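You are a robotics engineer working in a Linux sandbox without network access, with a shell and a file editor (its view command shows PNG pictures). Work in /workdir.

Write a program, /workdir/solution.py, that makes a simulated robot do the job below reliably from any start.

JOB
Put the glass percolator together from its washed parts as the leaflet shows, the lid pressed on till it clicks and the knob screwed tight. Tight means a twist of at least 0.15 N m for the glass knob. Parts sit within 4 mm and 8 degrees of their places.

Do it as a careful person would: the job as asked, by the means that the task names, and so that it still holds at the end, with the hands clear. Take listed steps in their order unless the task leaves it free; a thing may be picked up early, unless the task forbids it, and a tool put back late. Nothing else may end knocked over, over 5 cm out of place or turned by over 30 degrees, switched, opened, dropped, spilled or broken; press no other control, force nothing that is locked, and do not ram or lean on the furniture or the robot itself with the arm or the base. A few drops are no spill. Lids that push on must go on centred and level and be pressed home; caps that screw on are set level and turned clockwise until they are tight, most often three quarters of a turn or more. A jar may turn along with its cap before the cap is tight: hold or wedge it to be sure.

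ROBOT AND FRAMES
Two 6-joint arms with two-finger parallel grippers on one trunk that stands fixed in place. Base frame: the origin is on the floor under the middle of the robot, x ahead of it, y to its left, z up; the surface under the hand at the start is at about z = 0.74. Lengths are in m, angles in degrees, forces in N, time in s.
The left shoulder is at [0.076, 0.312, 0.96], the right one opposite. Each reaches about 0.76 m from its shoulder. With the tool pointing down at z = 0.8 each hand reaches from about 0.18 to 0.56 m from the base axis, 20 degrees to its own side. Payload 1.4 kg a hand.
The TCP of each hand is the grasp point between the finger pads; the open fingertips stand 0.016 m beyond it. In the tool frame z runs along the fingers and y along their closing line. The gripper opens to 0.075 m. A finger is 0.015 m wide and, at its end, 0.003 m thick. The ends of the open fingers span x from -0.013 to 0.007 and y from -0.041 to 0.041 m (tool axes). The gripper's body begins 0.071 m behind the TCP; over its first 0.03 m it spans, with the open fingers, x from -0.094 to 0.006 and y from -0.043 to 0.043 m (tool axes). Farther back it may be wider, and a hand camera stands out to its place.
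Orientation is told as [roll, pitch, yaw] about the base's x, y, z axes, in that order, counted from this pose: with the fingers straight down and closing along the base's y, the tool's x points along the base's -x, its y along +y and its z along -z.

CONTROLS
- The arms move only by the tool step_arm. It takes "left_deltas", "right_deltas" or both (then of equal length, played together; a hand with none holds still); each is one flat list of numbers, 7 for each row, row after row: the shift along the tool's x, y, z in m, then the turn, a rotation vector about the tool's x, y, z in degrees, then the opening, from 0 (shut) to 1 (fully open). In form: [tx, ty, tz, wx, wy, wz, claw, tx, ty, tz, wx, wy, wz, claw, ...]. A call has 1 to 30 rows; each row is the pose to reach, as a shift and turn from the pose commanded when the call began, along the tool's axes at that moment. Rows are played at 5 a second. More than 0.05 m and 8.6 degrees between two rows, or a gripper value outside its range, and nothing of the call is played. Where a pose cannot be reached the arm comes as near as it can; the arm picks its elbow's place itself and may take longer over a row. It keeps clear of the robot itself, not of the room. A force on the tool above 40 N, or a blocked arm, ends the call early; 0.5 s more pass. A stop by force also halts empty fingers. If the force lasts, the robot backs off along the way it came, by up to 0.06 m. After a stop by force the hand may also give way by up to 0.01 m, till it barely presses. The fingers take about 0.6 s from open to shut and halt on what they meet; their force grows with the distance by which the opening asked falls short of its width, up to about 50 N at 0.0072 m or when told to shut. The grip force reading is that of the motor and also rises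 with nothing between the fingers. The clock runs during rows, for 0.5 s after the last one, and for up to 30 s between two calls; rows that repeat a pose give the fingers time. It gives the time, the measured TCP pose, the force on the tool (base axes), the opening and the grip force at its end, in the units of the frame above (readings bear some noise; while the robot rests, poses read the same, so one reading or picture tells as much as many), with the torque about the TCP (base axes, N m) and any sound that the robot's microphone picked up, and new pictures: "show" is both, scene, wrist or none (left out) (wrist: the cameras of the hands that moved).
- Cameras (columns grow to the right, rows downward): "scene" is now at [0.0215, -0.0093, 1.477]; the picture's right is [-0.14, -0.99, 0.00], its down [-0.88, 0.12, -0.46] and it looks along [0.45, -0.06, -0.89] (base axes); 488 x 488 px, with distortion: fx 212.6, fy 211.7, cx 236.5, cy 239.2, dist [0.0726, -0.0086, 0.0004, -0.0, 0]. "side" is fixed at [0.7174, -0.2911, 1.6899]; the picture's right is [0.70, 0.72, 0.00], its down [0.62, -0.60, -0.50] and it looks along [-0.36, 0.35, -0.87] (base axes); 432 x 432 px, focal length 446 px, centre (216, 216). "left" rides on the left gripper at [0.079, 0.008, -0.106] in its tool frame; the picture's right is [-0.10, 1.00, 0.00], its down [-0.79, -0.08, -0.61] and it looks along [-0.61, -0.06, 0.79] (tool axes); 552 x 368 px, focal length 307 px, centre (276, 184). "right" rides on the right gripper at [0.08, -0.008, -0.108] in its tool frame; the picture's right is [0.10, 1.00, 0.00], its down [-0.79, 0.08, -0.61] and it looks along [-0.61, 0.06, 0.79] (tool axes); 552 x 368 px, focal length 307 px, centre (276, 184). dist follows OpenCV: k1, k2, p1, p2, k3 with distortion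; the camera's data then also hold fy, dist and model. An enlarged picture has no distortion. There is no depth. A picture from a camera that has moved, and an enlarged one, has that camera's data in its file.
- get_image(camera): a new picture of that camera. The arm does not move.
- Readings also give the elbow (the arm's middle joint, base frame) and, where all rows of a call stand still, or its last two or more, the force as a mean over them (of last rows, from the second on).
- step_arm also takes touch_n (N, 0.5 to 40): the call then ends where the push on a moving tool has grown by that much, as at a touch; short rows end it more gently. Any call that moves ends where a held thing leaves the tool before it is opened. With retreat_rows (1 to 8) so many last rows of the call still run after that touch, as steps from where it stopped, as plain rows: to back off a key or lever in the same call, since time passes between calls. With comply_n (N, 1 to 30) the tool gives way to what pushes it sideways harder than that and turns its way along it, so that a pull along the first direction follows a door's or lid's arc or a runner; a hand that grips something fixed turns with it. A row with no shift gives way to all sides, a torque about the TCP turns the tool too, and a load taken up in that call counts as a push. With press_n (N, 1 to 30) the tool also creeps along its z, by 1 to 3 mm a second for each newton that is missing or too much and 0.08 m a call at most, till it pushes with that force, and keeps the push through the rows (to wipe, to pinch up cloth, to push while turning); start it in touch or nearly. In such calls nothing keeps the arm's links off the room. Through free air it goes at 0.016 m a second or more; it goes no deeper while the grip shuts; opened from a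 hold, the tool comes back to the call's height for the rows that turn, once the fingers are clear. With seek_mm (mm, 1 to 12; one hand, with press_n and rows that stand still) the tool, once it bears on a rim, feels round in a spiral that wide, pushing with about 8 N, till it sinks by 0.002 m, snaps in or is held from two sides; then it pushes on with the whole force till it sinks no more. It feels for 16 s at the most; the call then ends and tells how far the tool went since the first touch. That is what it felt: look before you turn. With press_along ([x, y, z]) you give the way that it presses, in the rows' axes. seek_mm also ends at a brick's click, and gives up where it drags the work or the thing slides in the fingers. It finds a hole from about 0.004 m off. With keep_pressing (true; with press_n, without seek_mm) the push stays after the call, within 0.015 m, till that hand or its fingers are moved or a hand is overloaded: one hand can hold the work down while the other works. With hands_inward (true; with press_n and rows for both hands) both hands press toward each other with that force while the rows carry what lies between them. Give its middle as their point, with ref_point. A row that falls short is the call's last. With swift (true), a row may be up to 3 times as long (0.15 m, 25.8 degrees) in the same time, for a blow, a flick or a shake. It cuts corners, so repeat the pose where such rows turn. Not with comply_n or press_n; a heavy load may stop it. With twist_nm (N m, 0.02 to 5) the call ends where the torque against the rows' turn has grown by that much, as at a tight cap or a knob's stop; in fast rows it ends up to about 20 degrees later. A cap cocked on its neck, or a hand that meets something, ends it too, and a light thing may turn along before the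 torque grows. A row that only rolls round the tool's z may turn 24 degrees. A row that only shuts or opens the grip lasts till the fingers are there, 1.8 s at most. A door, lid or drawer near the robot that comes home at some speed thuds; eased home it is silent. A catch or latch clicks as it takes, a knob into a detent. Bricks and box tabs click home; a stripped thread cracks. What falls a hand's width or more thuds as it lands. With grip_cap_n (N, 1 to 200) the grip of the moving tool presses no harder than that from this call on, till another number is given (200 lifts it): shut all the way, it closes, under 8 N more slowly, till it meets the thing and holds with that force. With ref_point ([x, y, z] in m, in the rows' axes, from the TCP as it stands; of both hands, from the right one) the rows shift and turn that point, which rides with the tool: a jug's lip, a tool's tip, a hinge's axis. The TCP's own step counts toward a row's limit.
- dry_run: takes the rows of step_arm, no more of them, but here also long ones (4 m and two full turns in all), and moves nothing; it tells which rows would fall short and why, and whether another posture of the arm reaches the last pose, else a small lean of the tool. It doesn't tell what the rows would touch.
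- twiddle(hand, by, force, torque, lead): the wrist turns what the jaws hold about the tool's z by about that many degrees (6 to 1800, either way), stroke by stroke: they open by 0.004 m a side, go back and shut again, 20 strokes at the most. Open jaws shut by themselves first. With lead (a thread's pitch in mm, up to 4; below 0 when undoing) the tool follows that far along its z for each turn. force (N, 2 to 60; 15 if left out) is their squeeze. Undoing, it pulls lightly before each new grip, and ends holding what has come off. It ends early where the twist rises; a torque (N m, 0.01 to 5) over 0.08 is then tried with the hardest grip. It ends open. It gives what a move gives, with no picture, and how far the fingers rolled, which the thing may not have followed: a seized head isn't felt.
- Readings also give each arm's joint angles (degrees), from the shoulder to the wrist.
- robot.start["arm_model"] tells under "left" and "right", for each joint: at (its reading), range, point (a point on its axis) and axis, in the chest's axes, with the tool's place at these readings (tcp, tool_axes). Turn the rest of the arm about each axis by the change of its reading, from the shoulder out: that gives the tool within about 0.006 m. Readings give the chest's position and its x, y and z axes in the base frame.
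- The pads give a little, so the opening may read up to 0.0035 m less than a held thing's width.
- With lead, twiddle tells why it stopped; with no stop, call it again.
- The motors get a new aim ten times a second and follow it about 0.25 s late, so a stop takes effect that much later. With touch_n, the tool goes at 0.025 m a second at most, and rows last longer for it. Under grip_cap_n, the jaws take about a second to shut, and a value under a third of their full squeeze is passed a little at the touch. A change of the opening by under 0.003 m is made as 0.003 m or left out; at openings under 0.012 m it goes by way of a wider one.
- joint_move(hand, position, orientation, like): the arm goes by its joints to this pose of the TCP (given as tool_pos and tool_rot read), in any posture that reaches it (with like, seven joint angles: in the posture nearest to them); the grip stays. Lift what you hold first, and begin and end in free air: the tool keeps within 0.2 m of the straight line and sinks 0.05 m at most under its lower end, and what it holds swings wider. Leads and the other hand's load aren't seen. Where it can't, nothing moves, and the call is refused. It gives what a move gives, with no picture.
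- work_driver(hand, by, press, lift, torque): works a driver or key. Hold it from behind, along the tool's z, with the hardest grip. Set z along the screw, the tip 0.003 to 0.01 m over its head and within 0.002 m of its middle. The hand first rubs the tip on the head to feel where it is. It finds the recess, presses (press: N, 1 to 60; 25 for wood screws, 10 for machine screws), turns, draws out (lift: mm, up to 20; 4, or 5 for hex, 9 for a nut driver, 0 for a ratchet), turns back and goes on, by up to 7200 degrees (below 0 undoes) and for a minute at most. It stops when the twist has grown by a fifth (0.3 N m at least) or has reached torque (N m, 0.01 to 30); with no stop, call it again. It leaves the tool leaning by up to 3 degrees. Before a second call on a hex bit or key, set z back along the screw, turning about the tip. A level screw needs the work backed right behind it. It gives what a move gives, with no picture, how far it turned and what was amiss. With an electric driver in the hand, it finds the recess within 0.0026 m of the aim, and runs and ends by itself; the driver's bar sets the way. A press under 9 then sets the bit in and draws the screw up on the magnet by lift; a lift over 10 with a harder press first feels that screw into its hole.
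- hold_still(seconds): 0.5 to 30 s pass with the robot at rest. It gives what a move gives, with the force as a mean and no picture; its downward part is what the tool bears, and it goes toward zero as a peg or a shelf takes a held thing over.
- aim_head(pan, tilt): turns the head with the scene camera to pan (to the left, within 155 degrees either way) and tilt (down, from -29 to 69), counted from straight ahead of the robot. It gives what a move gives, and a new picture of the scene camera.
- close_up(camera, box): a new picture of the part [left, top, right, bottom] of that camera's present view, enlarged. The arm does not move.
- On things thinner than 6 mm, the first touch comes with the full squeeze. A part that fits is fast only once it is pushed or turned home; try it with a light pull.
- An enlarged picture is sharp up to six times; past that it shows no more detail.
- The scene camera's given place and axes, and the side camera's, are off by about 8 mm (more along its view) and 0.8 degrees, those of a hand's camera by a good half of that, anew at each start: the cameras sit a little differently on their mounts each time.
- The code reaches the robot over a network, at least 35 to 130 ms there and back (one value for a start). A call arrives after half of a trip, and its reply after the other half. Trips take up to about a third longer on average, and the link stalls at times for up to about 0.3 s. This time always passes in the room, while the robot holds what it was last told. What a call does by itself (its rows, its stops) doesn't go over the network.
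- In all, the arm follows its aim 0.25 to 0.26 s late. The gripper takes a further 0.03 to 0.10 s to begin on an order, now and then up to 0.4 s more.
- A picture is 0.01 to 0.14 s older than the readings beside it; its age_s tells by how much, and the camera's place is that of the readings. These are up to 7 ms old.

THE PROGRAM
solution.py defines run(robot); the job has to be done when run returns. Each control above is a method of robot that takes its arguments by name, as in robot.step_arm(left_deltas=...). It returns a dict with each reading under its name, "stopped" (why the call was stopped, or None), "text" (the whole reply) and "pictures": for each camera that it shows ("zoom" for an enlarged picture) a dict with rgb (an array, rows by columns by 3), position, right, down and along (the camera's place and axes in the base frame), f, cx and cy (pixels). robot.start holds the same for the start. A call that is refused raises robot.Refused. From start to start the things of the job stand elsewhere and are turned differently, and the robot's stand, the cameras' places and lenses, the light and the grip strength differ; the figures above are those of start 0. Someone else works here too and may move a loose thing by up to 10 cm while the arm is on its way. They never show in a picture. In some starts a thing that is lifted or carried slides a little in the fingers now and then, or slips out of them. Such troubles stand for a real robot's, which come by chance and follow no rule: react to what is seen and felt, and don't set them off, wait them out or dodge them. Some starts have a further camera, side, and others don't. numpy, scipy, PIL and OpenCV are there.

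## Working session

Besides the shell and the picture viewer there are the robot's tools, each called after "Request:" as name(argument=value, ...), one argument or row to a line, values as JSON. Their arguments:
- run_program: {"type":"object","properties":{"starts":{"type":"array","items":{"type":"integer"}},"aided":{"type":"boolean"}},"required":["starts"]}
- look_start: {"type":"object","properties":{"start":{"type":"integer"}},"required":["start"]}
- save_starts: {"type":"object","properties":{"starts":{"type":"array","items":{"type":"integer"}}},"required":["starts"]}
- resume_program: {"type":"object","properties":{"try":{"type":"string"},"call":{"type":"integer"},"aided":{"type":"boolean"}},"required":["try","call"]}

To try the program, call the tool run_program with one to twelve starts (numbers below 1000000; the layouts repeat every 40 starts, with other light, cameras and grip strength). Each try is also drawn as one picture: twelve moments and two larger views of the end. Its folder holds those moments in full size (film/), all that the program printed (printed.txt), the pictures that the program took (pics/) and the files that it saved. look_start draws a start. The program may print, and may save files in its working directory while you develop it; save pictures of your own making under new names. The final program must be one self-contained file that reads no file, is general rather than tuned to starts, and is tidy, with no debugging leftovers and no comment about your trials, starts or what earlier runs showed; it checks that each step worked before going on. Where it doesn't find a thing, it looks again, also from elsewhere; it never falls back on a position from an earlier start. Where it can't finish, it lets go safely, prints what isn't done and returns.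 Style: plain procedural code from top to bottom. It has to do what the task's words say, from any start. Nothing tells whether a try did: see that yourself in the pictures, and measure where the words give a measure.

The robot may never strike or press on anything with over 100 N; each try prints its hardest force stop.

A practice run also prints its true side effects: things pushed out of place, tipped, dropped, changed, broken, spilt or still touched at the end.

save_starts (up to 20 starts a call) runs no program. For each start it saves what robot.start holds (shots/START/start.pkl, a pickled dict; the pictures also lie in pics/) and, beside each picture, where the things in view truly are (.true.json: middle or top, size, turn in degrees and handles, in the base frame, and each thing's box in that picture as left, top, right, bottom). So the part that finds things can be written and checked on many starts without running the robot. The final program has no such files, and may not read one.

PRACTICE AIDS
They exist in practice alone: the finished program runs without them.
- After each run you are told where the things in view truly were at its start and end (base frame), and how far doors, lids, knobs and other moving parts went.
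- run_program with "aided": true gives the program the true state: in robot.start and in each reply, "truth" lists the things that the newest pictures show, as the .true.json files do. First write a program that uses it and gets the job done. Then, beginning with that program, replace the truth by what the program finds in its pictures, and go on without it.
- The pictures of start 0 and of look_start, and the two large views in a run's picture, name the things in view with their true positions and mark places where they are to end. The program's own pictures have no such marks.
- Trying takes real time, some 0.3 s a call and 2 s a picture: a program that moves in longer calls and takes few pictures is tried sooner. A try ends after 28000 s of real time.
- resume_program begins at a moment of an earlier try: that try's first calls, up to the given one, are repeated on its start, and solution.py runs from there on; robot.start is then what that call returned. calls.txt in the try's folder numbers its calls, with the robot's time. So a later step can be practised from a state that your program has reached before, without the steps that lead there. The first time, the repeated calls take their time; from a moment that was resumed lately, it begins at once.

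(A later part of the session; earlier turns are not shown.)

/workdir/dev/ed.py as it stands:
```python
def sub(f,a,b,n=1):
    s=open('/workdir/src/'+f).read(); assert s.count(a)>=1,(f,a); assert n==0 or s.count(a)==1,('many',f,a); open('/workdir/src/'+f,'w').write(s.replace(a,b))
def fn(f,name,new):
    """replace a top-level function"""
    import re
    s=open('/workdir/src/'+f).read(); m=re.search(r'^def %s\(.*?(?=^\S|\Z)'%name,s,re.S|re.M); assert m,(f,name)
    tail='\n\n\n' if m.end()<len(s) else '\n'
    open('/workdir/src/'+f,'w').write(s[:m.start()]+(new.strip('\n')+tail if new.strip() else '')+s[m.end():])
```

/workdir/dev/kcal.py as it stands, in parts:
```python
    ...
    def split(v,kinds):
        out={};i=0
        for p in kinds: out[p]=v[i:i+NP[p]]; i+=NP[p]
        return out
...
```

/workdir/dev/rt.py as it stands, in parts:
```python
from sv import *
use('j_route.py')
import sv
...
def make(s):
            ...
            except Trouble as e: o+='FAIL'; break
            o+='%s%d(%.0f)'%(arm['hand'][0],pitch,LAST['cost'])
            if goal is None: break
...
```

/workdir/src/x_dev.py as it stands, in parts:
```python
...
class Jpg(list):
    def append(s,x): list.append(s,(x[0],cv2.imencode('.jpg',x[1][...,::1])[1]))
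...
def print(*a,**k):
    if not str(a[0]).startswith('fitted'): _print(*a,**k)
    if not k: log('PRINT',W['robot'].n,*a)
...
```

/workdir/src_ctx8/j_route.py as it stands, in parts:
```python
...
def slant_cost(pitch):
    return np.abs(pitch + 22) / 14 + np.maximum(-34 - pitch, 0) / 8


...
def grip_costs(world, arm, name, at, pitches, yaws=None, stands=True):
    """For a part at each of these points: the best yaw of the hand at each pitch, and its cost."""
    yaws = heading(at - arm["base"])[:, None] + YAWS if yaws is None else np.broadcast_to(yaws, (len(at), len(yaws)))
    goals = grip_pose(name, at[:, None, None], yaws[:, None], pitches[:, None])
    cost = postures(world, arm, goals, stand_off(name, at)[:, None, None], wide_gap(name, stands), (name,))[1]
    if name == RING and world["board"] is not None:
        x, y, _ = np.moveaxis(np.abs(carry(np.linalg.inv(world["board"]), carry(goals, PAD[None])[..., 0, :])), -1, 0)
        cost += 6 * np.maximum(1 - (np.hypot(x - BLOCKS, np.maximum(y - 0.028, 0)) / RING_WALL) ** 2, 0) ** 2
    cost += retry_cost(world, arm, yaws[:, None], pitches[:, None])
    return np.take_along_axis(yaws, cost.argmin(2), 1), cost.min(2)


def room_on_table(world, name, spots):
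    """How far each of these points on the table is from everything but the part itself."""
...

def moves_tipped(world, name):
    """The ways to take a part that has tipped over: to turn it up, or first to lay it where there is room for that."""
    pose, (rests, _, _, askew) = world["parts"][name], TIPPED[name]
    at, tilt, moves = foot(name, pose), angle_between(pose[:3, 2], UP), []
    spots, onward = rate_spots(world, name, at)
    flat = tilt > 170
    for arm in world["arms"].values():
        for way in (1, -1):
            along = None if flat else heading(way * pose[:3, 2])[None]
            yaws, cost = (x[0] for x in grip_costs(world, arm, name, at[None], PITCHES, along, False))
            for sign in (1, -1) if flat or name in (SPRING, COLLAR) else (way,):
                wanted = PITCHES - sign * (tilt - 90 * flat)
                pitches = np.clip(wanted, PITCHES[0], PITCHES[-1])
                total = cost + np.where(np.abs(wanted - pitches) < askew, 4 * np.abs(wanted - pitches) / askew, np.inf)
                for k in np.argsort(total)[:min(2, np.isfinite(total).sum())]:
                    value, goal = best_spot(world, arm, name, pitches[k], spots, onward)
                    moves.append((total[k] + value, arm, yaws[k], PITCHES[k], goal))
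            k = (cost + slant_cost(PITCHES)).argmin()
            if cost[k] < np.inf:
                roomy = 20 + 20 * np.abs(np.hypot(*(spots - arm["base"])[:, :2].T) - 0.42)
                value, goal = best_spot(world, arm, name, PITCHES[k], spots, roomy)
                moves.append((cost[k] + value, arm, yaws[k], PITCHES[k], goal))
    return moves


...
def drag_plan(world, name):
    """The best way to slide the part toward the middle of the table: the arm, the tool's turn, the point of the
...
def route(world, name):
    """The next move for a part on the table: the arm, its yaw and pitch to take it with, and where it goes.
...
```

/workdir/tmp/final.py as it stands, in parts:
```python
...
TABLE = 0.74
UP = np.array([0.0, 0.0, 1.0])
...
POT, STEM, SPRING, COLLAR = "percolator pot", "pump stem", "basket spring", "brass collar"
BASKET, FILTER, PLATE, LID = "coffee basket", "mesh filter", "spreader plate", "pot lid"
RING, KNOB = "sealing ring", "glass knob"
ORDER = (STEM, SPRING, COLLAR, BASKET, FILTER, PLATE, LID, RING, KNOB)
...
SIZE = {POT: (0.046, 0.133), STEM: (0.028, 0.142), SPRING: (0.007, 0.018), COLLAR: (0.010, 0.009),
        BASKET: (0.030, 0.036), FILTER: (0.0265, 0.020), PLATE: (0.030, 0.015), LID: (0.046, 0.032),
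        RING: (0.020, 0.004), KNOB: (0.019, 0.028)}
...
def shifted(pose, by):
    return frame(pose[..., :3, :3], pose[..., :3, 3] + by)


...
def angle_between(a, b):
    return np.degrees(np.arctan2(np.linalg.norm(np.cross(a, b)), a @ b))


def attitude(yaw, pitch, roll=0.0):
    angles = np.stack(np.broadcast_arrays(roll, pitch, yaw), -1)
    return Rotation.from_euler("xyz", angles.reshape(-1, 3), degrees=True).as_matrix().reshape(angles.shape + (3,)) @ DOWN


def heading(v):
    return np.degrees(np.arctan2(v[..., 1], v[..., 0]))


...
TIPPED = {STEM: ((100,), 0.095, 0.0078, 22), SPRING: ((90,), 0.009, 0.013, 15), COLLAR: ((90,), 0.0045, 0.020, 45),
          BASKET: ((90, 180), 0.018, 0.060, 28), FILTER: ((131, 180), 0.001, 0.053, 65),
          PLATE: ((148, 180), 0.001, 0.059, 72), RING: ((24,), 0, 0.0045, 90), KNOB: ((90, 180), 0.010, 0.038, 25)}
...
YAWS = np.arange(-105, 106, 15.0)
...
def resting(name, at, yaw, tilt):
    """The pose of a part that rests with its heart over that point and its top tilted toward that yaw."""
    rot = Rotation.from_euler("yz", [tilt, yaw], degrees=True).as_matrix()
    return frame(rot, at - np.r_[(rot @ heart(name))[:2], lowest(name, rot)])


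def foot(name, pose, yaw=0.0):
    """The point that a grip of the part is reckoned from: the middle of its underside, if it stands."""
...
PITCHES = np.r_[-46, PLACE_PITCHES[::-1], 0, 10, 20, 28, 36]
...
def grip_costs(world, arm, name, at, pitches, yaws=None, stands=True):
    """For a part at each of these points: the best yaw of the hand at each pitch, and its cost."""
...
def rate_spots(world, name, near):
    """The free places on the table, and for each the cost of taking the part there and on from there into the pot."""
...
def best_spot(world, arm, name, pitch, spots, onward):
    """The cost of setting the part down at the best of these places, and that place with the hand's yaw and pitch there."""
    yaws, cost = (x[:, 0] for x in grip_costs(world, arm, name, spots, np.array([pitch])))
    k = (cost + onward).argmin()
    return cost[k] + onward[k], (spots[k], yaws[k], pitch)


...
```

```bash
cd /workdir; cat dev/lg.sh; dev/lg.sh runs/050_start25 200 | sed -n 1,140p | cut -c1-220 | tail -90; cat src/x_dev.py
```

```text
#!/bin/bash
grep -v "stacked\| line \|   look\|^survey\|STATE\|hand view\|twist\| err \|fitted" /workdir/runs/$1/log.txt | cut -c1-${2:-170}


import pickle, time
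LOGF=open('log.txt','w')
def log(*a): print(*a,file=LOGF,flush=True)
class Jpg(list):
    def append(s,x): list.append(s,(x[0],cv2.imencode('.jpg',x[1][...,::1])[1]))
PICS=Jpg(); TR={}; T0=time.time(); W={}
np.set_printoptions(precision=2,suppress=True,linewidth=200)
def truth(cam='scene'):
    r=W['robot'].get_image(camera=cam)
    for t in r.get('truth',[]):
        o=TR.get(t['name'])
        if o and t['name']!=W.get('name') and t['name'] not in W['world']['stack'] and np.linalg.norm(np.subtract(o['centre'],t['centre']))>0.004: log('  MOVED',W['robot'].n,t['name'],o['centre'],t['centre'],o['yaw'],t['yaw'],t['tilt'])
        TR[t['name']]=t
    return r
def tpose(n):
    t=TR[n]; c=np.array(t['centre']); c[2]=t['foot_top_z'][0]
    if n==POT: c-=0.0118*level(t['yaw'])
    return frame(turn(UP*np.radians(t['yaw'])),c)
def note(what,name,**kw):
    s=' '.join('%s=%s'%(k,np.round(1.0*v,2)) for k,v in kw.items())
    if what not in('line','route','stroke') and (what!='twist' or kw['extra']>0.06 or kw['by']<13):
        arm=W['arm']; r=truth(arm['hand']); PICS.append((what+' '+name,r['pictures'][arm['hand']]['rgb']))
        if name in TR:
            t=TR[name]; s+=' true-pot %s z %.0f tilt %s'%(1000*(tpose(name)-tpose(POT))[:2,3],1000*(t['foot_top_z'][0]-TABLE),t['tilt'])
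        if arm['held']:
            h=tool_pose(arm)@arm['grasp']; s+=' | bel %s'%(1000*(h-W['world']['parts'][POT])[:3,3])
        s+=' F %s'%arm['force'].round(0)
        if name==KNOB and KNOB in TR: s+=' yaws %s'%[TR[n]['yaw'] for n in (KNOB,LID,POT)]
        if what=='twist': PICS.pop()
    elif what=='twist': return
    log(' ',W['robot'].n,what,name.split()[1],s)
def overlay(m,pose,pic):
    pts,uv,normal,seen=outline(m,pose,pic); seen&=in_view(pic,pts,uv); im=(255*(pic["rgb"]/255.)**0.8).astype(np.uint8)
    if seen.any():
        off,st=edge_offsets(pic,uv[seen],normal[seen],2)
        for (u,v),o,s in zip(uv[seen],off,st): cv2.circle(im,(int(u*16),int(v*16)),18,(0,255,0) if s>0.4 and abs(o)<1 else (255,0,255),-1,cv2.LINE_AA,4)
    return im
_snap=snap
def snap(arm,*a):
    W['pic']=_snap(arm,*a); return W['pic']
_look=look
def look(arm,name,pose,aside,solids=()):
    r=_look(arm,name,pose,aside,solids); PICS.append(('%s %.2f'%(name,r[1]),overlay(MODELS[name],r[0],W['pic'])))
    if VERB: log('   look',name,'s%.2f'%r[1],'d',1000*carry(r[0]-pose,MODELS[name]['at'].mean(0)),'tilt',np.degrees(r[0][:2,2]))
    return r
_ss=see_stacked
def see_stacked(world,arm,name,*a):
    s=_ss(world,arm,name,*a); p=world['stack'][name]; PICS.append(('in %s %.2f'%(name,s),overlay(MODELS[name],world['parts'][POT]@p,W['pic'])))
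    if VERB: log('   stacked',name,'s%.2f'%s,'top',1000*world['parts'][POT][:3,:3]@carry(p,UP*SIZE[name][1]),'z %.1f'%(p[2,3]*1000),'tilt',np.degrees(p[:2,2]))
    return s
_nw=new_world
def new_world(robot):
    if RESUME: return restore(robot)
    W['robot']=robot; world=_nw(robot); W['world']=world; W['arm']=world['arms']['left']
    for t in robot.start.get('truth',[]): TR[t['name']]=t
    return world
_fm=find_mount
def find_mount(arm):
    if not RESUME: log('mount',round(_fm(arm),2))
_tiles=head_tiles
def head_tiles(robot):
    t=_tiles(robot); truth(); W['ns']=W.get('ns',0)+1
    pickle.dump(([{k:p[k] for k in ('rgb','camera','f','centre','free')} for p in t],dict(TR)),open('tiles.pkl' if W['ns']==1 and not RESUME else 'again%d.pkl'%W['ns'],'wb')); return t
_fa=from_above
def from_above(tiles,table=None):
    p=_fa(tiles,table)
    if table is not None:
        W['nh']=W.get('nh',0)+1; pickle.dump(([{k:p[k] for k in ('rgb','camera','f','centre','free')} for p in tiles],dict(TR),table),open('hand%d.pkl'%W['nh'],'wb')); log('  hand view',W['robot'].n,p['camera'][:3,3])
    return p
_lt=look_tipped
def look_tipped(arm,name,at,aside):
    r=_lt(arm,name,at,aside); PICS.append(('tipped %s %.2f'%(name,r[1]),overlay(MODELS[name],r[0],W['pic']))); log('  tipped',name,'s%.2f'%r[1],'at',r[0][:3,3]*1000,'axis',r[0][:3,2]); return r
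_survey=survey
def survey(world):
    _survey(world); log('survey',{n.split()[1]:(1000*(p-tpose(n))[:3,3]).round().tolist() for n,p in world['parts'].items() if n in TR})
_travel=travel
def travel(world,arm,*a):
    if 'park' not in [f.name for f in __import__('traceback').extract_stack()]: W['arm']=arm
    _travel(world,arm,*a)
_pick=pick
def pick(world,arm,name,*a):
    r=_pick(world,arm,name,*a)
    if r: note('picked',name,grasp=arm['grasp'][:3,3]*1000,open=arm['opening']*1000,pitch=held_pitch(arm),roll=np.degrees(arm['grasp'][1,2]))
    return r
_back=back_off
def back_off(world):
    if world['parts'] and world['stale']: note('trouble',W['name'])
    _back(world)
class Count:
    def __init__(s,r): s.r=r; s.n=0; s.start=r.start; s.Refused=r.Refused
    def __getattr__(s,k):
        f=getattr(s.r,k)
        def g(**kw):
            s.n+=1; out=f(**kw)
            if k!='close_up' and k!='get_image' and (out.get('stopped') or re.search('click|thud|crack|sound|hear|reach',out['text'])): log('  !!',s.n,out.get('stopped'),re.findall('.*(?:click|thud|crack|sound|hear|reach).*',out['text']))
            return out
        return g
import re, traceback
MOVES=open('moves.txt','w')
_send=send
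def send(arm,aims,gap=None,**o):
    try: _send(arm,aims,gap,**o)
    finally:
        a=np.array(aims); st=[f.name for f in traceback.extract_stack()][-5:-1]
        MOVES.write('%d %s %s n%d aim %s q %s tcp %s F %s sag %s\n'%(W['robot'].n,arm['hand'][0],'>'.join(st),len(a),a[max(0,len(a)-2)],arm['q'],(1000*tool_pose(arm)[:3,3]).round(1),arm['force'].round(0),arm['sag'])); MOVES.flush()
def save(tag):
    w=W['world']; w['robot']=None
    for a in w['arms'].values(): a['robot']=None; a['reply']={k:v for k,v in a['reply'].items() if k!='pictures'}
    pickle.dump((w,TR,W.get('arm',{}).get('hand'),W.get('yaw')),open('state_%d.pkl'%W['robot'].n,'wb')); log('STATE',W['robot'].n,tag)
    for a in w['arms'].values(): a['robot']=W['robot']
    w['robot']=W['robot']
def restore(robot):
    import glob
    w,tr,hand,yaw=pickle.load(open(sorted(glob.glob('/workdir/runs/%s*/state_%d.pkl'%RESUME))[0],'rb')); TR.update(tr); robot.n=RESUME[1]
    w['robot']=robot; W.update(robot=robot,world=w,arm=w['arms'].get(hand,{}),yaw=yaw)
    w.setdefault('failed',[]); w.setdefault('over pot',None); w.setdefault('stale',False)
    for a in w['arms'].values(): a['robot']=robot; a.setdefault('adrift',False); a.setdefault('idle',[]); a.setdefault('stiff',[])
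    for h,a in w['arms'].items():
        if 'at first' not in a:
            b=dict(a,error=np.zeros(11),drift=np.eye(4)); b['error'][7]=-1.0; b['doubt']=np.diag(np.square([0.7, 0.3, 0.3, 2.0, 1.3, 2.0, 0.25, 0.5, 25, 25, 15]))
            at = np.r_[b["base"][:2] * 0.7 + [0.36, 0], 0.8]; e = error_effect(b, inverse(b, frame(attitude(0, -20), at))[0], at)[:3]
            correct(b, e, [0, 0, -3.7] - e @ b["error"], np.diag(np.square([16, 16, 4]))); a['at first']=b['error'],b['doubt']
    if FIX: FIX(w,robot)
    return w
_print=print
def print(*a,**k):
    if not str(a[0]).startswith('fitted'): _print(*a,**k)
    if not k: log('PRINT',W['robot'].n,*a)
_fs=finish_step
def finish_step(world,name):
    if name in world['stack'] and name!=KNOB: return
    if ORDER.index(name)>=UPTO: raise Trouble('upto')
    W['name']=name; save(name); _fs(world,name)
_run=run
def run(robot):
    try:
        _run(Count(robot)); truth(); print('END %.0fs'%(time.time()-T0),[(n.split()[1],round(1000*(TR[n]['foot_top_z'][0]-TABLE)),TR[n]['tilt']) for n in ORDER if n in TR])
    finally:
        for a in W['world']['arms'].values(): log(a['hand'],'err',a['error'],'kick',a['kick'].ravel())
        pickle.dump(list(PICS),open('pics.pkl','wb')); log('peak MB',__import__('resource').getrusage(0).ru_maxrss//1024)
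UPTO=9; VERB=True; RESUME=None; FIX=Nonegrep: /workdir/runs/runs/050_start25/log.txt: No such file or directory
```

```bash
cd /workdir; dev/lg.sh 050_start25 200 | tail -60; grep STATE runs/050_start25/log.txt; cat dev/sv.py | head -50
```

```text
  282 route basket cost=20.05 left=0.0 yaw=-17.42 pitch=-22.0 goal=[  0.46  -0.42   0.74 -16.7  -22.  ]
  295 picked basket grasp=[14.87  0.18  3.84] open=59.3 pitch=-114.31 roll=-0.33 true-pot [ -67.36 -759.69] z 33 tilt 90 | bel [ -92.69 -758.56   69.12] F [-1.  0.  0.]
  298 down basket  true-pot [ -67.36 -753.69] z -8 tilt 90 | bel [ -92.   -752.34   27.84] F [-1.  2. -1.]
  300 route basket cost=20.05 left=0.0 yaw=-17.03 pitch=-22.0 goal=[  0.46  -0.42   0.74 -16.7  -22.  ]
  315 picked basket grasp=[15.09  0.4   4.6 ] open=57.8 pitch=-115.08 roll=-1.21 true-pot [ -69.36 -757.69] z 32 tilt 91 | bel [ -93.39 -755.07   69.59] F [-1. -0. -1.]
  318 down basket  true-pot [ -66.36 -755.69] z -8 tilt 91 | bel [ -89.98 -753.45   29.26] F [-1.  1. -0.]
  320 route basket cost=20.05 left=0.0 yaw=-17.91 pitch=-22.0 goal=[  0.46  -0.42   0.74 -16.7  -22.  ]
  335 picked basket grasp=[14.56  0.25  4.78] open=57.8 pitch=-114.48 roll=-0.25 true-pot [ -64.36 -757.69] z 33 tilt 90 | bel [ -89.53 -756.93   70.09] F [ 1.  0. -0.]
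  338 down basket  true-pot [ -68.36 -754.69] z -11 tilt 91 | bel [ -92.81 -754.11   26.45] F [-0.  1. -0.]
  340 route basket cost=20.05 left=0.0 yaw=-17.14 pitch=-22.0 goal=[  0.46  -0.42   0.74 -16.7  -22.  ]
  tipped coffee basket s0.61 at [ 437.15 -413.23  762.52] axis [ 0.96 -0.28 -0.07]
  355 picked basket grasp=[14.4   0.24  3.71] open=57.8 pitch=-114.41 roll=-0.42 true-pot [ -66.36 -753.69] z 34 tilt 90 | bel [ -91.48 -752.47   70.91] F [ 1. -1.  0.]
  358 down basket  true-pot [ -66.36 -753.69] z -9 tilt 90 | bel [ -90.54 -753.01   28.19] F [-1. -0. -1.]
  360 route basket cost=20.05 left=0.0 yaw=-17.05 pitch=-22.0 goal=[  0.46  -0.42   0.74 -16.7  -22.  ]
  376 picked basket grasp=[14.2   0.33  3.28] open=59.3 pitch=-114.32 roll=-0.64 true-pot [ -59.36 -752.69] z 33 tilt 90 | bel [ -84.12 -750.14   69.44] F [ 1. -0. -0.]
  379 down basket  true-pot [ -68.36 -754.69] z -10 tilt 91 | bel [ -92.07 -753.27   26.58] F [ 1. -1. -1.]
  381 route basket cost=20.05 left=0.0 yaw=-17.39 pitch=-22.0 goal=[  0.46  -0.42   0.74 -16.7  -22.  ]
  396 picked basket grasp=[14.04  0.31  4.13] open=57.8 pitch=-114.45 roll=-0.64 true-pot [ -63.36 -762.69] z 32 tilt 90 | bel [ -88.45 -760.43   69.01] F [ 1. -0. -1.]
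  399 down basket  true-pot [ -66.36 -754.69] z -10 tilt 90 | bel [ -90.42 -752.94   27.03] F [-1.  0. -2.]
  401 route basket cost=20.05 left=0.0 yaw=-17.38 pitch=-22.0 goal=[  0.46  -0.42   0.74 -16.7  -22.  ]
  420 picked basket grasp=[15.36  0.34  4.23] open=57.8 pitch=-114.47 roll=-0.75 true-pot [ -63.36 -756.69] z 32 tilt 90 | bel [ -88.32 -755.31   69.55] F [ 1.  0. -0.]
  423 down basket  true-pot [ -67.36 -755.69] z -9 tilt 91 | bel [ -91.42 -753.51   28.18] F [ 1. -1. -0.]
  425 route basket cost=20.05 left=0.0 yaw=-17.4 pitch=-22.0 goal=[  0.46  -0.42   0.74 -16.7  -22.  ]
  tipped coffee basket s0.68 at [ 438.21 -414.35  762.55] axis [ 0.95 -0.29 -0.08]
  442 picked basket grasp=[15.94  0.45  3.58] open=57.8 pitch=-114.88 roll=-0.89 true-pot [ -67.36 -755.69] z 34 tilt 90 | bel [ -92.43 -754.56   71.25] F [-1.  0. -1.]
  445 down basket  true-pot [ -66.36 -755.69] z -9 tilt 91 | bel [ -90.19 -754.37   28.16] F [ 1. -0. -0.]
  447 route basket cost=20.05 left=0.0 yaw=-17.62 pitch=-22.0 goal=[  0.46  -0.42   0.74 -16.7  -22.  ]
  465 picked basket grasp=[15.2   0.23  5.32] open=57.8 pitch=-114.61 roll=-0.37 true-pot [ -65.36 -756.69] z 30 tilt 90 | bel [ -90.03 -755.05   67.32] F [ 1. -0. -1.]
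  468 down basket  true-pot [ -66.36 -756.69] z -8 tilt 90 | bel [ -90.45 -754.67   28.82] F [ 0.  1. -1.]
  470 route basket cost=20.05 left=0.0 yaw=-17.23 pitch=-22.0 goal=[  0.46  -0.42   0.74 -16.7  -22.  ]
  485 picked basket grasp=[14.46  0.35  5.57] open=57.8 pitch=-114.23 roll=-0.74 true-pot [ -64.36 -757.69] z 31 tilt 90 | bel [ -88.83 -756.02   68.41] F [-0. -0. -0.]
  488 down basket  true-pot [ -66.36 -754.69] z -9 tilt 90 | bel [ -90.72 -752.69   27.83] F [-1.  0. -1.]
  490 route basket cost=20.05 left=0.0 yaw=-17.36 pitch=-22.0 goal=[  0.46  -0.42   0.74 -16.7  -22.  ]
  503 picked basket grasp=[13.82  0.38  3.78] open=57.8 pitch=-114.26 roll=-0.67 true-pot [ -64.36 -755.69] z 34 tilt 90 | bel [ -89.36 -754.3    70.66] F [ 1. -0. -0.]
  506 down basket  true-pot [ -66.36 -755.69] z -9 tilt 90 | bel [ -91.03 -754.29   28.06] F [-0.  0. -1.]
  508 route basket cost=20.05 left=0.0 yaw=-17.31 pitch=-22.0 goal=[  0.46  -0.42   0.74 -16.7  -22.  ]
  522 picked basket grasp=[14.3  0.3  4.6] open=57.8 pitch=-114.14 roll=-0.62 true-pot [ -63.36 -756.69] z 34 tilt 90 | bel [ -88.43 -755.67   70.83] F [ 1. -0. -2.]
  525 down basket  true-pot [ -65.36 -755.69] z -8 tilt 90 | bel [ -89.9  -754.18   28.64] F [ 1.  0. -0.]
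  527 route basket cost=20.05 left=0.0 yaw=-17.29 pitch=-22.0 goal=[  0.46  -0.42   0.74 -16.7  -22.  ]
  541 picked basket grasp=[14.96  0.29  5.42] open=57.8 pitch=-114.29 roll=-0.45 true-pot [ -65.36 -755.69] z 31 tilt 90 | bel [ -90.22 -754.93   67.57] F [-1. -0. -1.]
  544 down basket  true-pot [ -67.36 -755.69] z -9 tilt 90 | bel [ -91.2  -753.65   28.05] F [-2. -0.  0.]
  546 route basket cost=20.05 left=0.0 yaw=-17.31 pitch=-22.0 goal=[  0.46  -0.42   0.74 -16.7  -22.  ]
  561 picked basket grasp=[14.2   0.26  4.57] open=57.8 pitch=-114.11 roll=-0.45 true-pot [ -65.36 -756.69] z 32 tilt 90 | bel [ -90.08 -755.1    69.33] F [-1.  0. -1.]
  564 down basket  true-pot [ -67.36 -755.69] z -10 tilt 90 | bel [ -91.65 -753.82   27.06] F [ 1. -0.  0.]
  566 route basket cost=20.05 left=0.0 yaw=-17.25 pitch=-22.0 goal=[  0.46  -0.42   0.74 -16.7  -22.  ]
  583 picked basket grasp=[13.63  0.45  4.57] open=57.8 pitch=-114.19 roll=-0.88 true-pot [ -65.36 -755.69] z 34 tilt 90 | bel [ -90.22 -754.67   70.67] F [ 1.  0. -0.]
  586 down basket  true-pot [ -67.36 -754.69] z -9 tilt 90 | bel [ -91.37 -753.07   27.92] F [ 0.  0. -1.]
  588 route basket cost=20.05 left=0.0 yaw=-17.7 pitch=-22.0 goal=[  0.46  -0.42   0.74 -16.7  -22.  ]
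  603 picked basket grasp=[15.27  0.34  5.25] open=57.8 pitch=-114.59 roll=-0.68 true-pot [ -66.36 -755.69] z 31 tilt 90 | bel [ -90.82 -754.61   68.65] F [ 1. -1. -0.]
  606 down basket  true-pot [ -67.36 -754.69] z -9 tilt 90 | bel [ -91.54 -753.69   28.32] F [-1.  1. -0.]
  608 route basket cost=20.05 left=0.0 yaw=-17.57 pitch=-22.0 goal=[  0.46  -0.42   0.74 -16.7  -22.  ]
  tipped coffee basket s0.48 at [ 416.75 -409.37  731.4 ] axis [ 0.89 -0.45 -0.01]
PRINT 615 coffee basket: the coffee basket is not under the hand
  616 trouble basket  true-pot [-107.36 -744.69] z 0 tilt 0 F [-0.  1. -1.]
  628 route basket cost=1.89 left=0.0 yaw=-47.58 pitch=-22.0 goal=[  0.37  -0.15   0.74  25.79 -22.  ]
  643 picked basket grasp=[ 9.87  0.13 39.5 ] open=11.8 pitch=-21.89 roll=-0.07 true-pot [-105.36 -744.69] z 44 tilt 0 | bel [-107.79 -756.82   45.11] F [ 1.  0. -0.]
  646 down basket  true-pot [-165.36 -481.69] z 0 tilt 0 | bel [-167.5  -492.52   -0.91] F [-1. -1.  3.]
PRINT 651 not done: coffee basket, mesh filter, spreader plate, pot lid, sealing ring, glass knob
PRINT 652 END 814s [('stem', 4, 0), ('spring', 62, 0), ('collar', 80, 0), ('basket', 0, 0), ('filter', 0, 0), ('plate', 0, 0), ('lid', 0, 0), ('ring', 20, 0), ('knob', 0, 0)]
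peak MB 412
STATE 8 pump stem
STATE 61 basket spring
STATE 100 brass collar
STATE 155 coffee basket
from lib import *
use('a_head.py','b_arm.py','c_plan.py','d_vision.py','e_eye.py','f_survey.py','g_pick.py','h_place.py')
def logs():
    out={}
    for f in sorted(glob.glob('/workdir/runs/01[23]_*/log.pkl')): out[int(f.split('start')[1].split('/')[0])]=f
    for f in sorted(glob.glob('/workdir/runs/*/tiles.pkl')): out[int(f.split('start')[1].split('/')[0])]=f
    return out
def get(s):
    f=logs()[s]; d=pickle.load(open(f,'rb'))
    tiles=d[0] if 'tiles' in f else [r['pic'] for r in d[0] if r['tag']=='head tile']
    return tiles,d[1]
def tpose(TR,n):
    t=TR[n]; c=np.array(t['centre']); c[2]=t['foot_top_z'][0]
    if n==POT: c-=0.0118*level(t['yaw'])
    return frame(turn(UP*np.radians(t['yaw'])),c)
def world_of(s):
    c='/workdir/tmp/w%d.pkl'%s
    if os.path.exists(c): return pickle.load(open(c,'rb'))
    tiles,TR=get(s); tiles=[t if "camera" in t else prepare(t) for t in tiles]; w={'arms':{},'stack':{},'not at':[],'margin':0.016,'pot top':0.15}; map_table(w,from_above(tiles)); pickle.dump((w,TR),open(c,'wb')); return w,TR
```

```bash
cd /workdir/dev; cat lib.py; ls ../shots | tr '\n' ' '; cat > t1.py <<'E'
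from rt import *
import rt
w=make(25)
for n in ORDER[:3]: del w['parts'][n]; w['stack'][n]=np.eye(4)
np.set_printoptions(precision=1,suppress=True,linewidth=200)
for at in ([0.44,-0.415],[0.42,-0.09],[0.35,-0.3],[0.3,-0.3]):
  pose=resting(BASKET,np.r_[at,TABLE],-17,90); w['parts'][BASKET]=pose
  a=foot(BASKET,pose)
  for arm in w['arms'].values():
    for way in (1,-1):
        yaws,cost=(x[0] for x in grip_costs(w,arm,BASKET,a[None],PITCHES,heading(way*pose[:3,2])[None],False))
        print(at,arm['hand'],way,cost)
spots,onward=rate_spots(w,BASKET,a)
for arm in w['arms'].values():
  for p in PITCHES: print(arm['hand'],p,best_spot(w,arm,BASKET,p,spots,onward))
E
python3 t1.py
```

```text
import sys,pickle,glob,types,time,json,os,re
sys.path.insert(0,'/workdir/dev')
from plot import *
def use(*files):
    g=sys._getframe(1).f_globals
    for f in files: exec(compile(open('/workdir/src/'+f).read(),f,'exec'),g)
np.set_printoptions(precision=2,suppress=True,linewidth=220)
0 1 10 11 12 13 14 15 16 17 18 19 2 20 21 22 23 24 25 26 27 3 4 5 6 7 8 9 [0.44, -0.415] left 1 [inf inf inf inf inf inf inf inf inf inf inf inf]
[0.44, -0.415] left -1 [inf inf inf inf inf inf inf inf inf inf inf inf]
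[0.44, -0.415] right 1 [ 0.  0.  0.  0.  0.  0.  0.  0.  0. inf inf inf]
[0.44, -0.415] right -1 [inf inf inf inf inf inf inf inf inf inf inf inf]
[0.42, -0.09] left 1 [0.3 0.3 0.3 0.3 0.3 1.7 inf inf inf inf inf inf]
[0.42, -0.09] left -1 [inf inf inf inf inf inf inf inf inf inf inf inf]
[0.42, -0.09] right 1 [0.5 0.5 0.5 0.5 0.5 0.5 0.5 0.4 0.4 inf inf inf]
[0.42, -0.09] right -1 [inf inf inf inf inf inf inf inf inf inf inf inf]
[0.35, -0.3] left 1 [inf inf inf inf inf inf inf inf inf inf inf inf]
[0.35, -0.3] left -1 [inf inf inf inf inf inf inf inf inf inf inf inf]
[0.35, -0.3] right 1 [inf inf inf 0.2 0.2 0.2 0.2 0.1 0.1 1.  2.7 inf]
[0.35, -0.3] right -1 [inf inf inf inf inf inf inf inf inf inf inf inf]
[0.3, -0.3] left 1 [inf inf inf inf inf inf inf inf inf inf inf inf]
[0.3, -0.3] left -1 [inf inf inf inf inf inf inf inf inf inf inf inf]
[0.3, -0.3] right 1 [inf inf inf inf inf 3.6 0.2 0.1 0.1 0.1 2.4 inf]
[0.3, -0.3] right -1 [inf inf inf inf inf inf inf inf inf inf inf inf]
left -46.0 (np.float64(0.18742667725441417), (array([ 0.3, -0.2,  0.7]), np.float64(-62.47411332142528), np.float64(-46.0)))
left -40.0 (np.float64(0.18659444054132746), (array([ 0.3, -0.2,  0.7]), np.float64(-62.47411332142528), np.float64(-40.0)))
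left -34.0 (np.float64(0.1857370111625), (array([ 0.3, -0.2,  0.7]), np.float64(-62.47411332142528), np.float64(-34.0)))
left -28.0 (np.float64(0.18487014225615725), (array([ 0.3, -0.2,  0.7]), np.float64(-62.47411332142528), np.float64(-28.0)))
left -22.0 (np.float64(0.18400684413251597), (array([ 0.3, -0.2,  0.7]), np.float64(-62.47411332142528), np.float64(-22.0)))
left -16.0 (np.float64(0.2278285732433261), (array([ 0.3, -0.1,  0.7]), np.float64(-60.93134725574388), np.float64(-16.0)))
left -10.0 (np.float64(0.2721918255468985), (array([ 0.3, -0.1,  0.7]), np.float64(-59.22313584618133), np.float64(-10.0)))
left 0.0 (np.float64(0.31945023756794766), (array([ 0.3, -0.1,  0.7]), np.float64(-60.556547407854204), np.float64(0.0)))
left 10.0 (np.float64(0.530913410050911), (array([ 0.2, -0.1,  0.7]), np.float64(-62.15758544636716), np.float64(10.0)))
left 20.0 (np.float64(0.6802569671537261), (array([0.3, 0.2, 0.7]), np.float64(-28.177455214206717), np.float64(20.0)))
left 28.0 (np.float64(0.6806141741878879), (array([0.3, 0.2, 0.7]), np.float64(-28.177455214206717), np.float64(28.0)))
left 36.0 (np.float64(0.941817879708081), (array([0.3, 0.2, 0.7]), np.float64(16.822544785793283), np.float64(36.0)))
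right -46.0 (np.float64(0.3127238055108811), (array([ 0.4, -0.1,  0.7]), np.float64(27.870180829886888), np.float64(-46.0)))
right -40.0 (np.float64(0.25150160714597297), (array([ 0.4, -0.1,  0.7]), np.float64(25.791534489024503), np.float64(-40.0)))
right -34.0 (np.float64(0.23559964104778866), (array([ 0.3, -0.1,  0.7]), np.float64(28.14566835521102), np.float64(-34.0)))
right -28.0 (np.float64(0.2351294615591675), (array([ 0.3, -0.1,  0.7]), np.float64(28.14566835521102), np.float64(-28.0)))
right -22.0 (np.float64(0.23468320087719735), (array([ 0.3, -0.1,  0.7]), np.float64(28.14566835521102), np.float64(-22.0)))
right -16.0 (np.float64(0.1852232716681352), (array([ 0.3, -0.2,  0.7]), np.float64(25.604515496813626), np.float64(-16.0)))
right -10.0 (np.float64(0.1832000122550798), (array([ 0.3, -0.2,  0.7]), np.float64(25.604515496813626), np.float64(-10.0)))
right 0.0 (np.float64(0.1837124254395897), (array([ 0.3, -0.2,  0.7]), np.float64(25.604515496813626), np.float64(0.0)))
right 10.0 (np.float64(0.18416569827833154), (array([ 0.3, -0.2,  0.7]), np.float64(25.604515496813626), np.float64(10.0)))
right 20.0 (np.float64(0.18458958348200966), (array([ 0.3, -0.2,  0.7]), np.float64(25.604515496813626), np.float64(20.0)))
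right 28.0 (np.float64(0.1848968600834259), (array([ 0.3, -0.2,  0.7]), np.float64(25.604515496813626), np.float64(28.0)))
right 36.0 (np.float64(0.18734740294207036), (array([ 0.3, -0.2,  0.7]), np.float64(28.568512801521695), np.float64(36.0)))
```

```bash
cd /workdir; cp -r src src_ctx9; cat dev/ed.py; cat > tmp/e1.py <<'E'
import sys; sys.path.insert(0,'/workdir/dev')
from ed import *
sub('j_route.py','''    yaws = heading(at - arm["base"])[:, None] + YAWS if yaws is None else np.broadcast_to(yaws, (len(at), len(yaws)))
''','''    yaws = heading(at - arm["base"])[:, None] + YAWS if yaws is None else yaws[:, None]
''')
sub('j_route.py','''"""For a part at each of these points: the best yaw of the hand at each pitch, and its cost."""''','''"""For a part at each of these points: the hand's yaw at each pitch (the best, unless it is given), and its cost."""''')
fn('j_route.py','moves_tipped','''def tipped_grips(world, name, poses):
    """The ways to grip a tipped part at each of these poses. Gives for each way the arm, its yaws and their costs at each
    pitch, the pitches at which the part is then to be set down, and the cost of its being still askew there."""
    at, tops = np.array([foot(name, pose) for pose in poses]), heading(poses[:, :3, 2])
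    tilt = angle_between(poses[0, :3, 2], UP)
    flat = tilt > 170
    for arm in world["arms"].values():
        for way in (1,) if flat else (1, -1):
            yaws, cost = grip_costs(world, arm, name, at, PITCHES, None if flat else tops + 90 - 90 * way, False)
            for sign in (1, -1) if flat or name in (SPRING, COLLAR) else (way,):
                wanted = PITCHES - sign * (tilt - 90 * flat)
                pitches = np.clip(wanted, PITCHES[0], PITCHES[-1])
                askew = np.abs(wanted - pitches) / TIPPED[name][3]
                yield arm, yaws, cost, pitches, np.where(askew < 1, 4 * askew, np.inf)


def moves_tipped(world, name):
    """The ways to take a part that has tipped over: to turn it up, or first to lay it so that this can be done."""
    pose, moves = world["parts"][name], []
    spots, onward = rate_spots(world, name, foot(name, pose))
    takes = list(tipped_grips(world, name, pose[None]))
    for arm, (yaws,), (cost,), pitches, askew in takes:
        for k in np.argsort(cost + askew)[:min(2, np.isfinite(cost + askew).sum())]:
            value, goal = best_spot(world, arm, name, pitches[k], spots, onward)
            moves.append((cost[k] + askew[k] + value, arm, yaws[k], PITCHES[k], goal))
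    if min((move[0] for move in moves), default=np.inf) < 12:
        return moves
    spots, turns = np.repeat(spots[::len(spots) // 20 + 1], 12, 0), np.arange(0, 360, 30)
    turns = np.resize(turns, len(spots))
    laid = np.array([resting(name, spot, heading(pose[:3, 2]) + by, angle_between(pose[:3, 2], UP)) for spot, by in zip(spots, turns)])
    onward = 8 + np.min([(cost + askew).min(1) for _, _, cost, _, askew in tipped_grips(world, name, laid)], 0)
    at = np.array([foot(name, each) for each in laid])
    for arm, (yaws,), (cost,), _, _ in takes:
        for k in np.argsort(cost + slant_cost(PITCHES))[:min(1, np.isfinite(cost).sum())]:
            value = onward + grip_costs(world, arm, name, at, PITCHES[[k]], yaws[k] + turns, False)[1][:, 0]
            j = value.argmin()
            moves.append((cost[k] + value[j], arm, yaws[k], PITCHES[k], (spots[j], yaws[k] + turns[j], PITCHES[k])))
    return moves
''')
E
python3 tmp/e1.py; cd dev; cat > t2.py <<'E'
from rt import *
import rt
rng=np.random.default_rng(int(sys.argv[1]))
for it in range(int(sys.argv[2])):
    s=int(rng.integers(28)); n=[STEM,SPRING,COLLAR,BASKET,BASKET,FILTER,PLATE,KNOB,KNOB][rng.integers(9)]
    w=make(s)
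    for m in ORDER[:ORDER.index(n)]: del w['parts'][m]; w['stack'][m]=np.eye(4)
    while True:
        at=np.r_[rng.uniform(0.25,0.56),rng.uniform(-0.48,0.48),TABLE]
        if room_on_table(w,n,at[None])[0]>SIZE[n][0]+0.005: break
    tilt=TIPPED[n][0][rng.integers(len(TIPPED[n][0]))]; yaw=rng.uniform(-180,180)
    w['parts'][n]=resting(n,at,yaw,tilt); o='%2d %s at %s yaw %.0f tilt %d: '%(s,n.split()[1],at[:2].round(2),yaw,tilt); t=time.time()
    for k in range(7):
        try:
            mv=route(w,n)
            if mv is None:
                arm,rot,tip,sh=drag_plan(w,n); o+='DRAG>'; w['parts'][n]=shifted(w['parts'][n],sh); continue
        except Trouble as e: o+='FAIL '+str(e); break
        arm,y,p,goal=mv
        o+='%s%d(%.0f)'%(arm['hand'][0],p,rt.LAST['cost'])
        if goal is None: break
        o+='%d>'%goal[2]
        ax=attitude(goal[1],goal[2])@attitude(y,p).T@w['parts'][n][:3,2]
        tl=min(angle_between(ax,way) for way in ((UP,-UP) if n in (SPRING,COLLAR) else (UP,)))
        rest=0 if tl<TIPPED[n][3]+10 else min(TIPPED[n][0],key=lambda r:abs(r-tl)-30*(r!=180))
        w['parts'][n]=resting(n,goal[0],heading(ax),rest)
    else: o+=' LOOP'
    print(o,'%.0fs'%(time.time()-t),flush=True)
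E
(timeout 550 python3 t2.py 1 30 > ../tmp/t2a.txt 2>&1 &  timeout 550 python3 t2.py 2 30 > ../tmp/t2b.txt 2>&1; wait); cat ../tmp/t2a.txt ../tmp/t2b.txt
```

```text
def sub(f,a,b,n=1):
    s=open('/workdir/src/'+f).read(); assert s.count(a)>=1,(f,a); assert n==0 or s.count(a)==1,('many',f,a); open('/workdir/src/'+f,'w').write(s.replace(a,b))
def fn(f,name,new):
    """replace a top-level function"""
    import re
    s=open('/workdir/src/'+f).read(); m=re.search(r'^def %s\(.*?(?=^\S|\Z)'%name,s,re.S|re.M); assert m,(f,name)
    tail='\n\n\n' if m.end()<len(s) else '\n'
    open('/workdir/src/'+f,'w').write(s[:m.start()]+(new.strip('\n')+tail if new.strip() else '')+s[m.end():])
13 basket at [ 0.54 -0.34] yaw -68 tilt 180: r36(2)-46>r-22(10)-22>r36(2)-46>r-22(0) 11s
26 knob at [ 0.51 -0.09] yaw 18 tilt 90: r-22(10)-22>r36(2)-46>r-22(0) 8s
 2 stem at [0.35 0.28] yaw -71 tilt 100: l-22(13)-22>l36(4)-46>l-28(0) 5s
 3 basket at [ 0.31 -0.23] yaw -79 tilt 90: r36(2)-46>r-22(0) 5s
21 basket at [0.55 0.44] yaw 81 tilt 90: l-22(10)-22>l36(2)-46>l-28(0) 8s
 8 basket at [ 0.34 -0.33] yaw 6 tilt 90: r36(7)-46>r-22(0) 3s
27 collar at [0.44 0.4 ] yaw -166 tilt 90: l-46(2)36>r-22(0) 6s
 3 plate at [ 0.39 -0.42] yaw 51 tilt 180: r-46(1)36>r-22(12)-22>r-46(4)36>r-22(0) 14s
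21 knob at [ 0.43 -0.23] yaw 3 tilt 90: r20(4)-46>r-22(0) 5s
23 plate at [ 0.48 -0.34] yaw 115 tilt 180: r-46(1)36>r-22(12)-22>r-46(4)36>r-22(0) 9s
 1 plate at [ 0.49 -0.3 ] yaw -111 tilt 180: r-34(2)36>r0(12)0>r-46(4)36>l-22(0) 15s
22 basket at [0.52 0.35] yaw 136 tilt 90: l-46(2)36>l-22(0) 5s
 8 basket at [ 0.51 -0.21] yaw 50 tilt 90: r-10(16)-10>r36(1)-46>r-22(0) 8s
 6 knob at [ 0.55 -0.34] yaw -6 tilt 180: r-46(2)36>r-22(9)-22>r-46(2)36>r-22(0) 19s
 9 knob at [0.26 0.17] yaw 118 tilt 90: l-10(10)-10>l-46(2)36>r-22(0) 12s
25 basket at [ 0.51 -0.42] yaw 117 tilt 180: r-46(2)36>r0(9)0>r-46(1)36>l-22(0) 12s
12 spring at [ 0.37 -0.18] yaw 69 tilt 90: r-40(7)36>r-22(0) 4s
20 spring at [0.28 0.13] yaw -43 tilt 90: r-46(6)36>r-22(1) 3s
 0 plate at [ 0.45 -0.07] yaw 48 tilt 180: r36(1)-46>r-22(12)-22>r36(4)-46>r-22(0) 15s
24 stem at [0.31 0.48] yaw -92 tilt 100: l36(5)-46>r-22(0) 3s
22 spring at [ 0.27 -0.23] yaw 95 tilt 90: r36(4)-46>l-28(1) 7s
 7 spring at [ 0.29 -0.12] yaw -28 tilt 90: r0(12)0>r36(4)-46>r-28(1) 9s
19 basket at [0.39 0.08] yaw 122 tilt 180: l-46(2)36>l-46(2)36>l-22(0) 10s
19 plate at [ 0.31 -0.21] yaw -67 tilt 148: l-28(12)-28>r-46(4)36>l-22(0) 8s
 8 knob at [0.55 0.26] yaw 105 tilt 180: l-46(2)36>l-22(10)-22>l-46(2)36>r-22(0) 14s
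19 plate at [0.44 0.4 ] yaw 0 tilt 180: l-46(1)36>l-22(12)-22>l-46(4)36>l-22(0) 12s
19 filter at [ 0.4  -0.28] yaw -132 tilt 131: r-34(5)36>r-22(0) 3s
25 basket at [ 0.49 -0.2 ] yaw 9 tilt 180: r-46(1)36>r0(9)0>r-46(1)36>l-22(0) 12s
21 knob at [ 0.55 -0.09] yaw -74 tilt 90: l-46(13)-46>r-46(2)36>r-22(0) 11s
17 knob at [ 0.31 -0.1 ] yaw 123 tilt 180: r36(2)-46>r-22(10)-22>r36(2)-46>r-22(0) 18s
23 collar at [0.34 0.3 ] yaw -147 tilt 90: l36(2)-46>r-28(0) 4s
 9 filter at [ 0.48 -0.3 ] yaw -81 tilt 180: r-46(1)36>r-22(11)-22>r-46(4)36>r-22(0) 15s
 1 spring at [0.38 0.16] yaw -28 tilt 90: l-40(11)36>r-22(0) 4s
18 spring at [0.55 0.18] yaw -39 tilt 90: l-40(6)36>l-22(0) 5s
17 stem at [0.4  0.19] yaw -141 tilt 100: l28(13)28>l-46(4)36>l-22(0) 7s
 5 basket at [0.31 0.37] yaw 65 tilt 90: l36(2)-46>r-22(0) 4s
13 knob at [0.41 0.09] yaw -22 tilt 90: l-22(10)-22>l36(2)-46>r-22(0) 10s
24 basket at [0.44 0.32] yaw -1 tilt 180: l-46(2)36>l0(9)0>l-46(2)36>r-22(0) 10s
 2 plate at [ 0.32 -0.38] yaw 73 tilt 180: r36(1)-46>r-22(12)-22>r36(4)-46>r-22(0) 10s
 1 filter at [0.37 0.45] yaw 33 tilt 131: l-22(12)-22>l36(4)-46>r-22(0) 9s
 2 plate at [ 0.38 -0.29] yaw -115 tilt 180: r36(1)-46>r-22(12)-22>r36(4)-46>r-22(0) 10s
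 4 knob at [ 0.28 -0.46] yaw 120 tilt 180: r36(2)-46>r20(4)-46>r-22(0) 9s
10 stem at [0.54 0.24] yaw 27 tilt 100: l-34(12)-34>r-46(5)36>r-22(0) 5s
24 filter at [0.41 0.45] yaw 68 tilt 180: l-46(1)36>l0(11)0>l-46(4)36>r-22(0) 11s
 6 knob at [ 0.26 -0.2 ] yaw 154 tilt 180: r36(2)-46>r20(4)-46>r-22(0) 14s
 7 knob at [ 0.25 -0.2 ] yaw 118 tilt 90: r-10(10)-10>r-46(2)36>r-22(0) 11s
 0 basket at [0.27 0.46] yaw -19 tilt 90: l36(2)-46>l-22(0) 4s
 7 collar at [ 0.27 -0.11] yaw -48 tilt 90: r-22(5)36>r-22(1) 8s
21 basket at [ 0.25 -0.34] yaw -21 tilt 180: r36(2)-46>r20(4)-46>r-22(0) 7s
 5 plate at [ 0.44 -0.21] yaw 147 tilt 148: r10(16)10>r-46(4)36>r-22(0) 8s
13 knob at [ 0.27 -0.28] yaw 97 tilt 180: r36(2)-46>r20(4)-46>r-22(0) 11s
15 plate at [ 0.31 -0.04] yaw 61 tilt 148: l-46(5)36>r-22(0) 3s
27 knob at [0.52 0.28] yaw 172 tilt 90: l-46(2)36>r-22(0) 6s
 1 knob at [ 0.28 -0.24] yaw 43 tilt 180: r36(2)-46>r20(4)-46>r-22(0) 13s
 1 basket at [0.55 0.1 ] yaw -164 tilt 90: DRAG>l-34(8)36>r-22(0) 9s
27 basket at [0.31 0.05] yaw -76 tilt 180: l-46(1)36>l-10(9)-10>l-46(1)36>r-22(0) 18s
14 stem at [0.25 0.39] yaw 62 tilt 100: l36(4)-46>l-22(0) 3s
13 spring at [ 0.33 -0.03] yaw 115 tilt 90: r36(3)-46>r-22(0) 5s
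14 spring at [0.55 0.43] yaw -92 tilt 90: l36(4)-46>l-22(0) 5s
12 filter at [ 0.28 -0.03] yaw 46 tilt 180: r-46(1)36>r-22(12)-22>r-40(4)36>r-22(0) 13s
```

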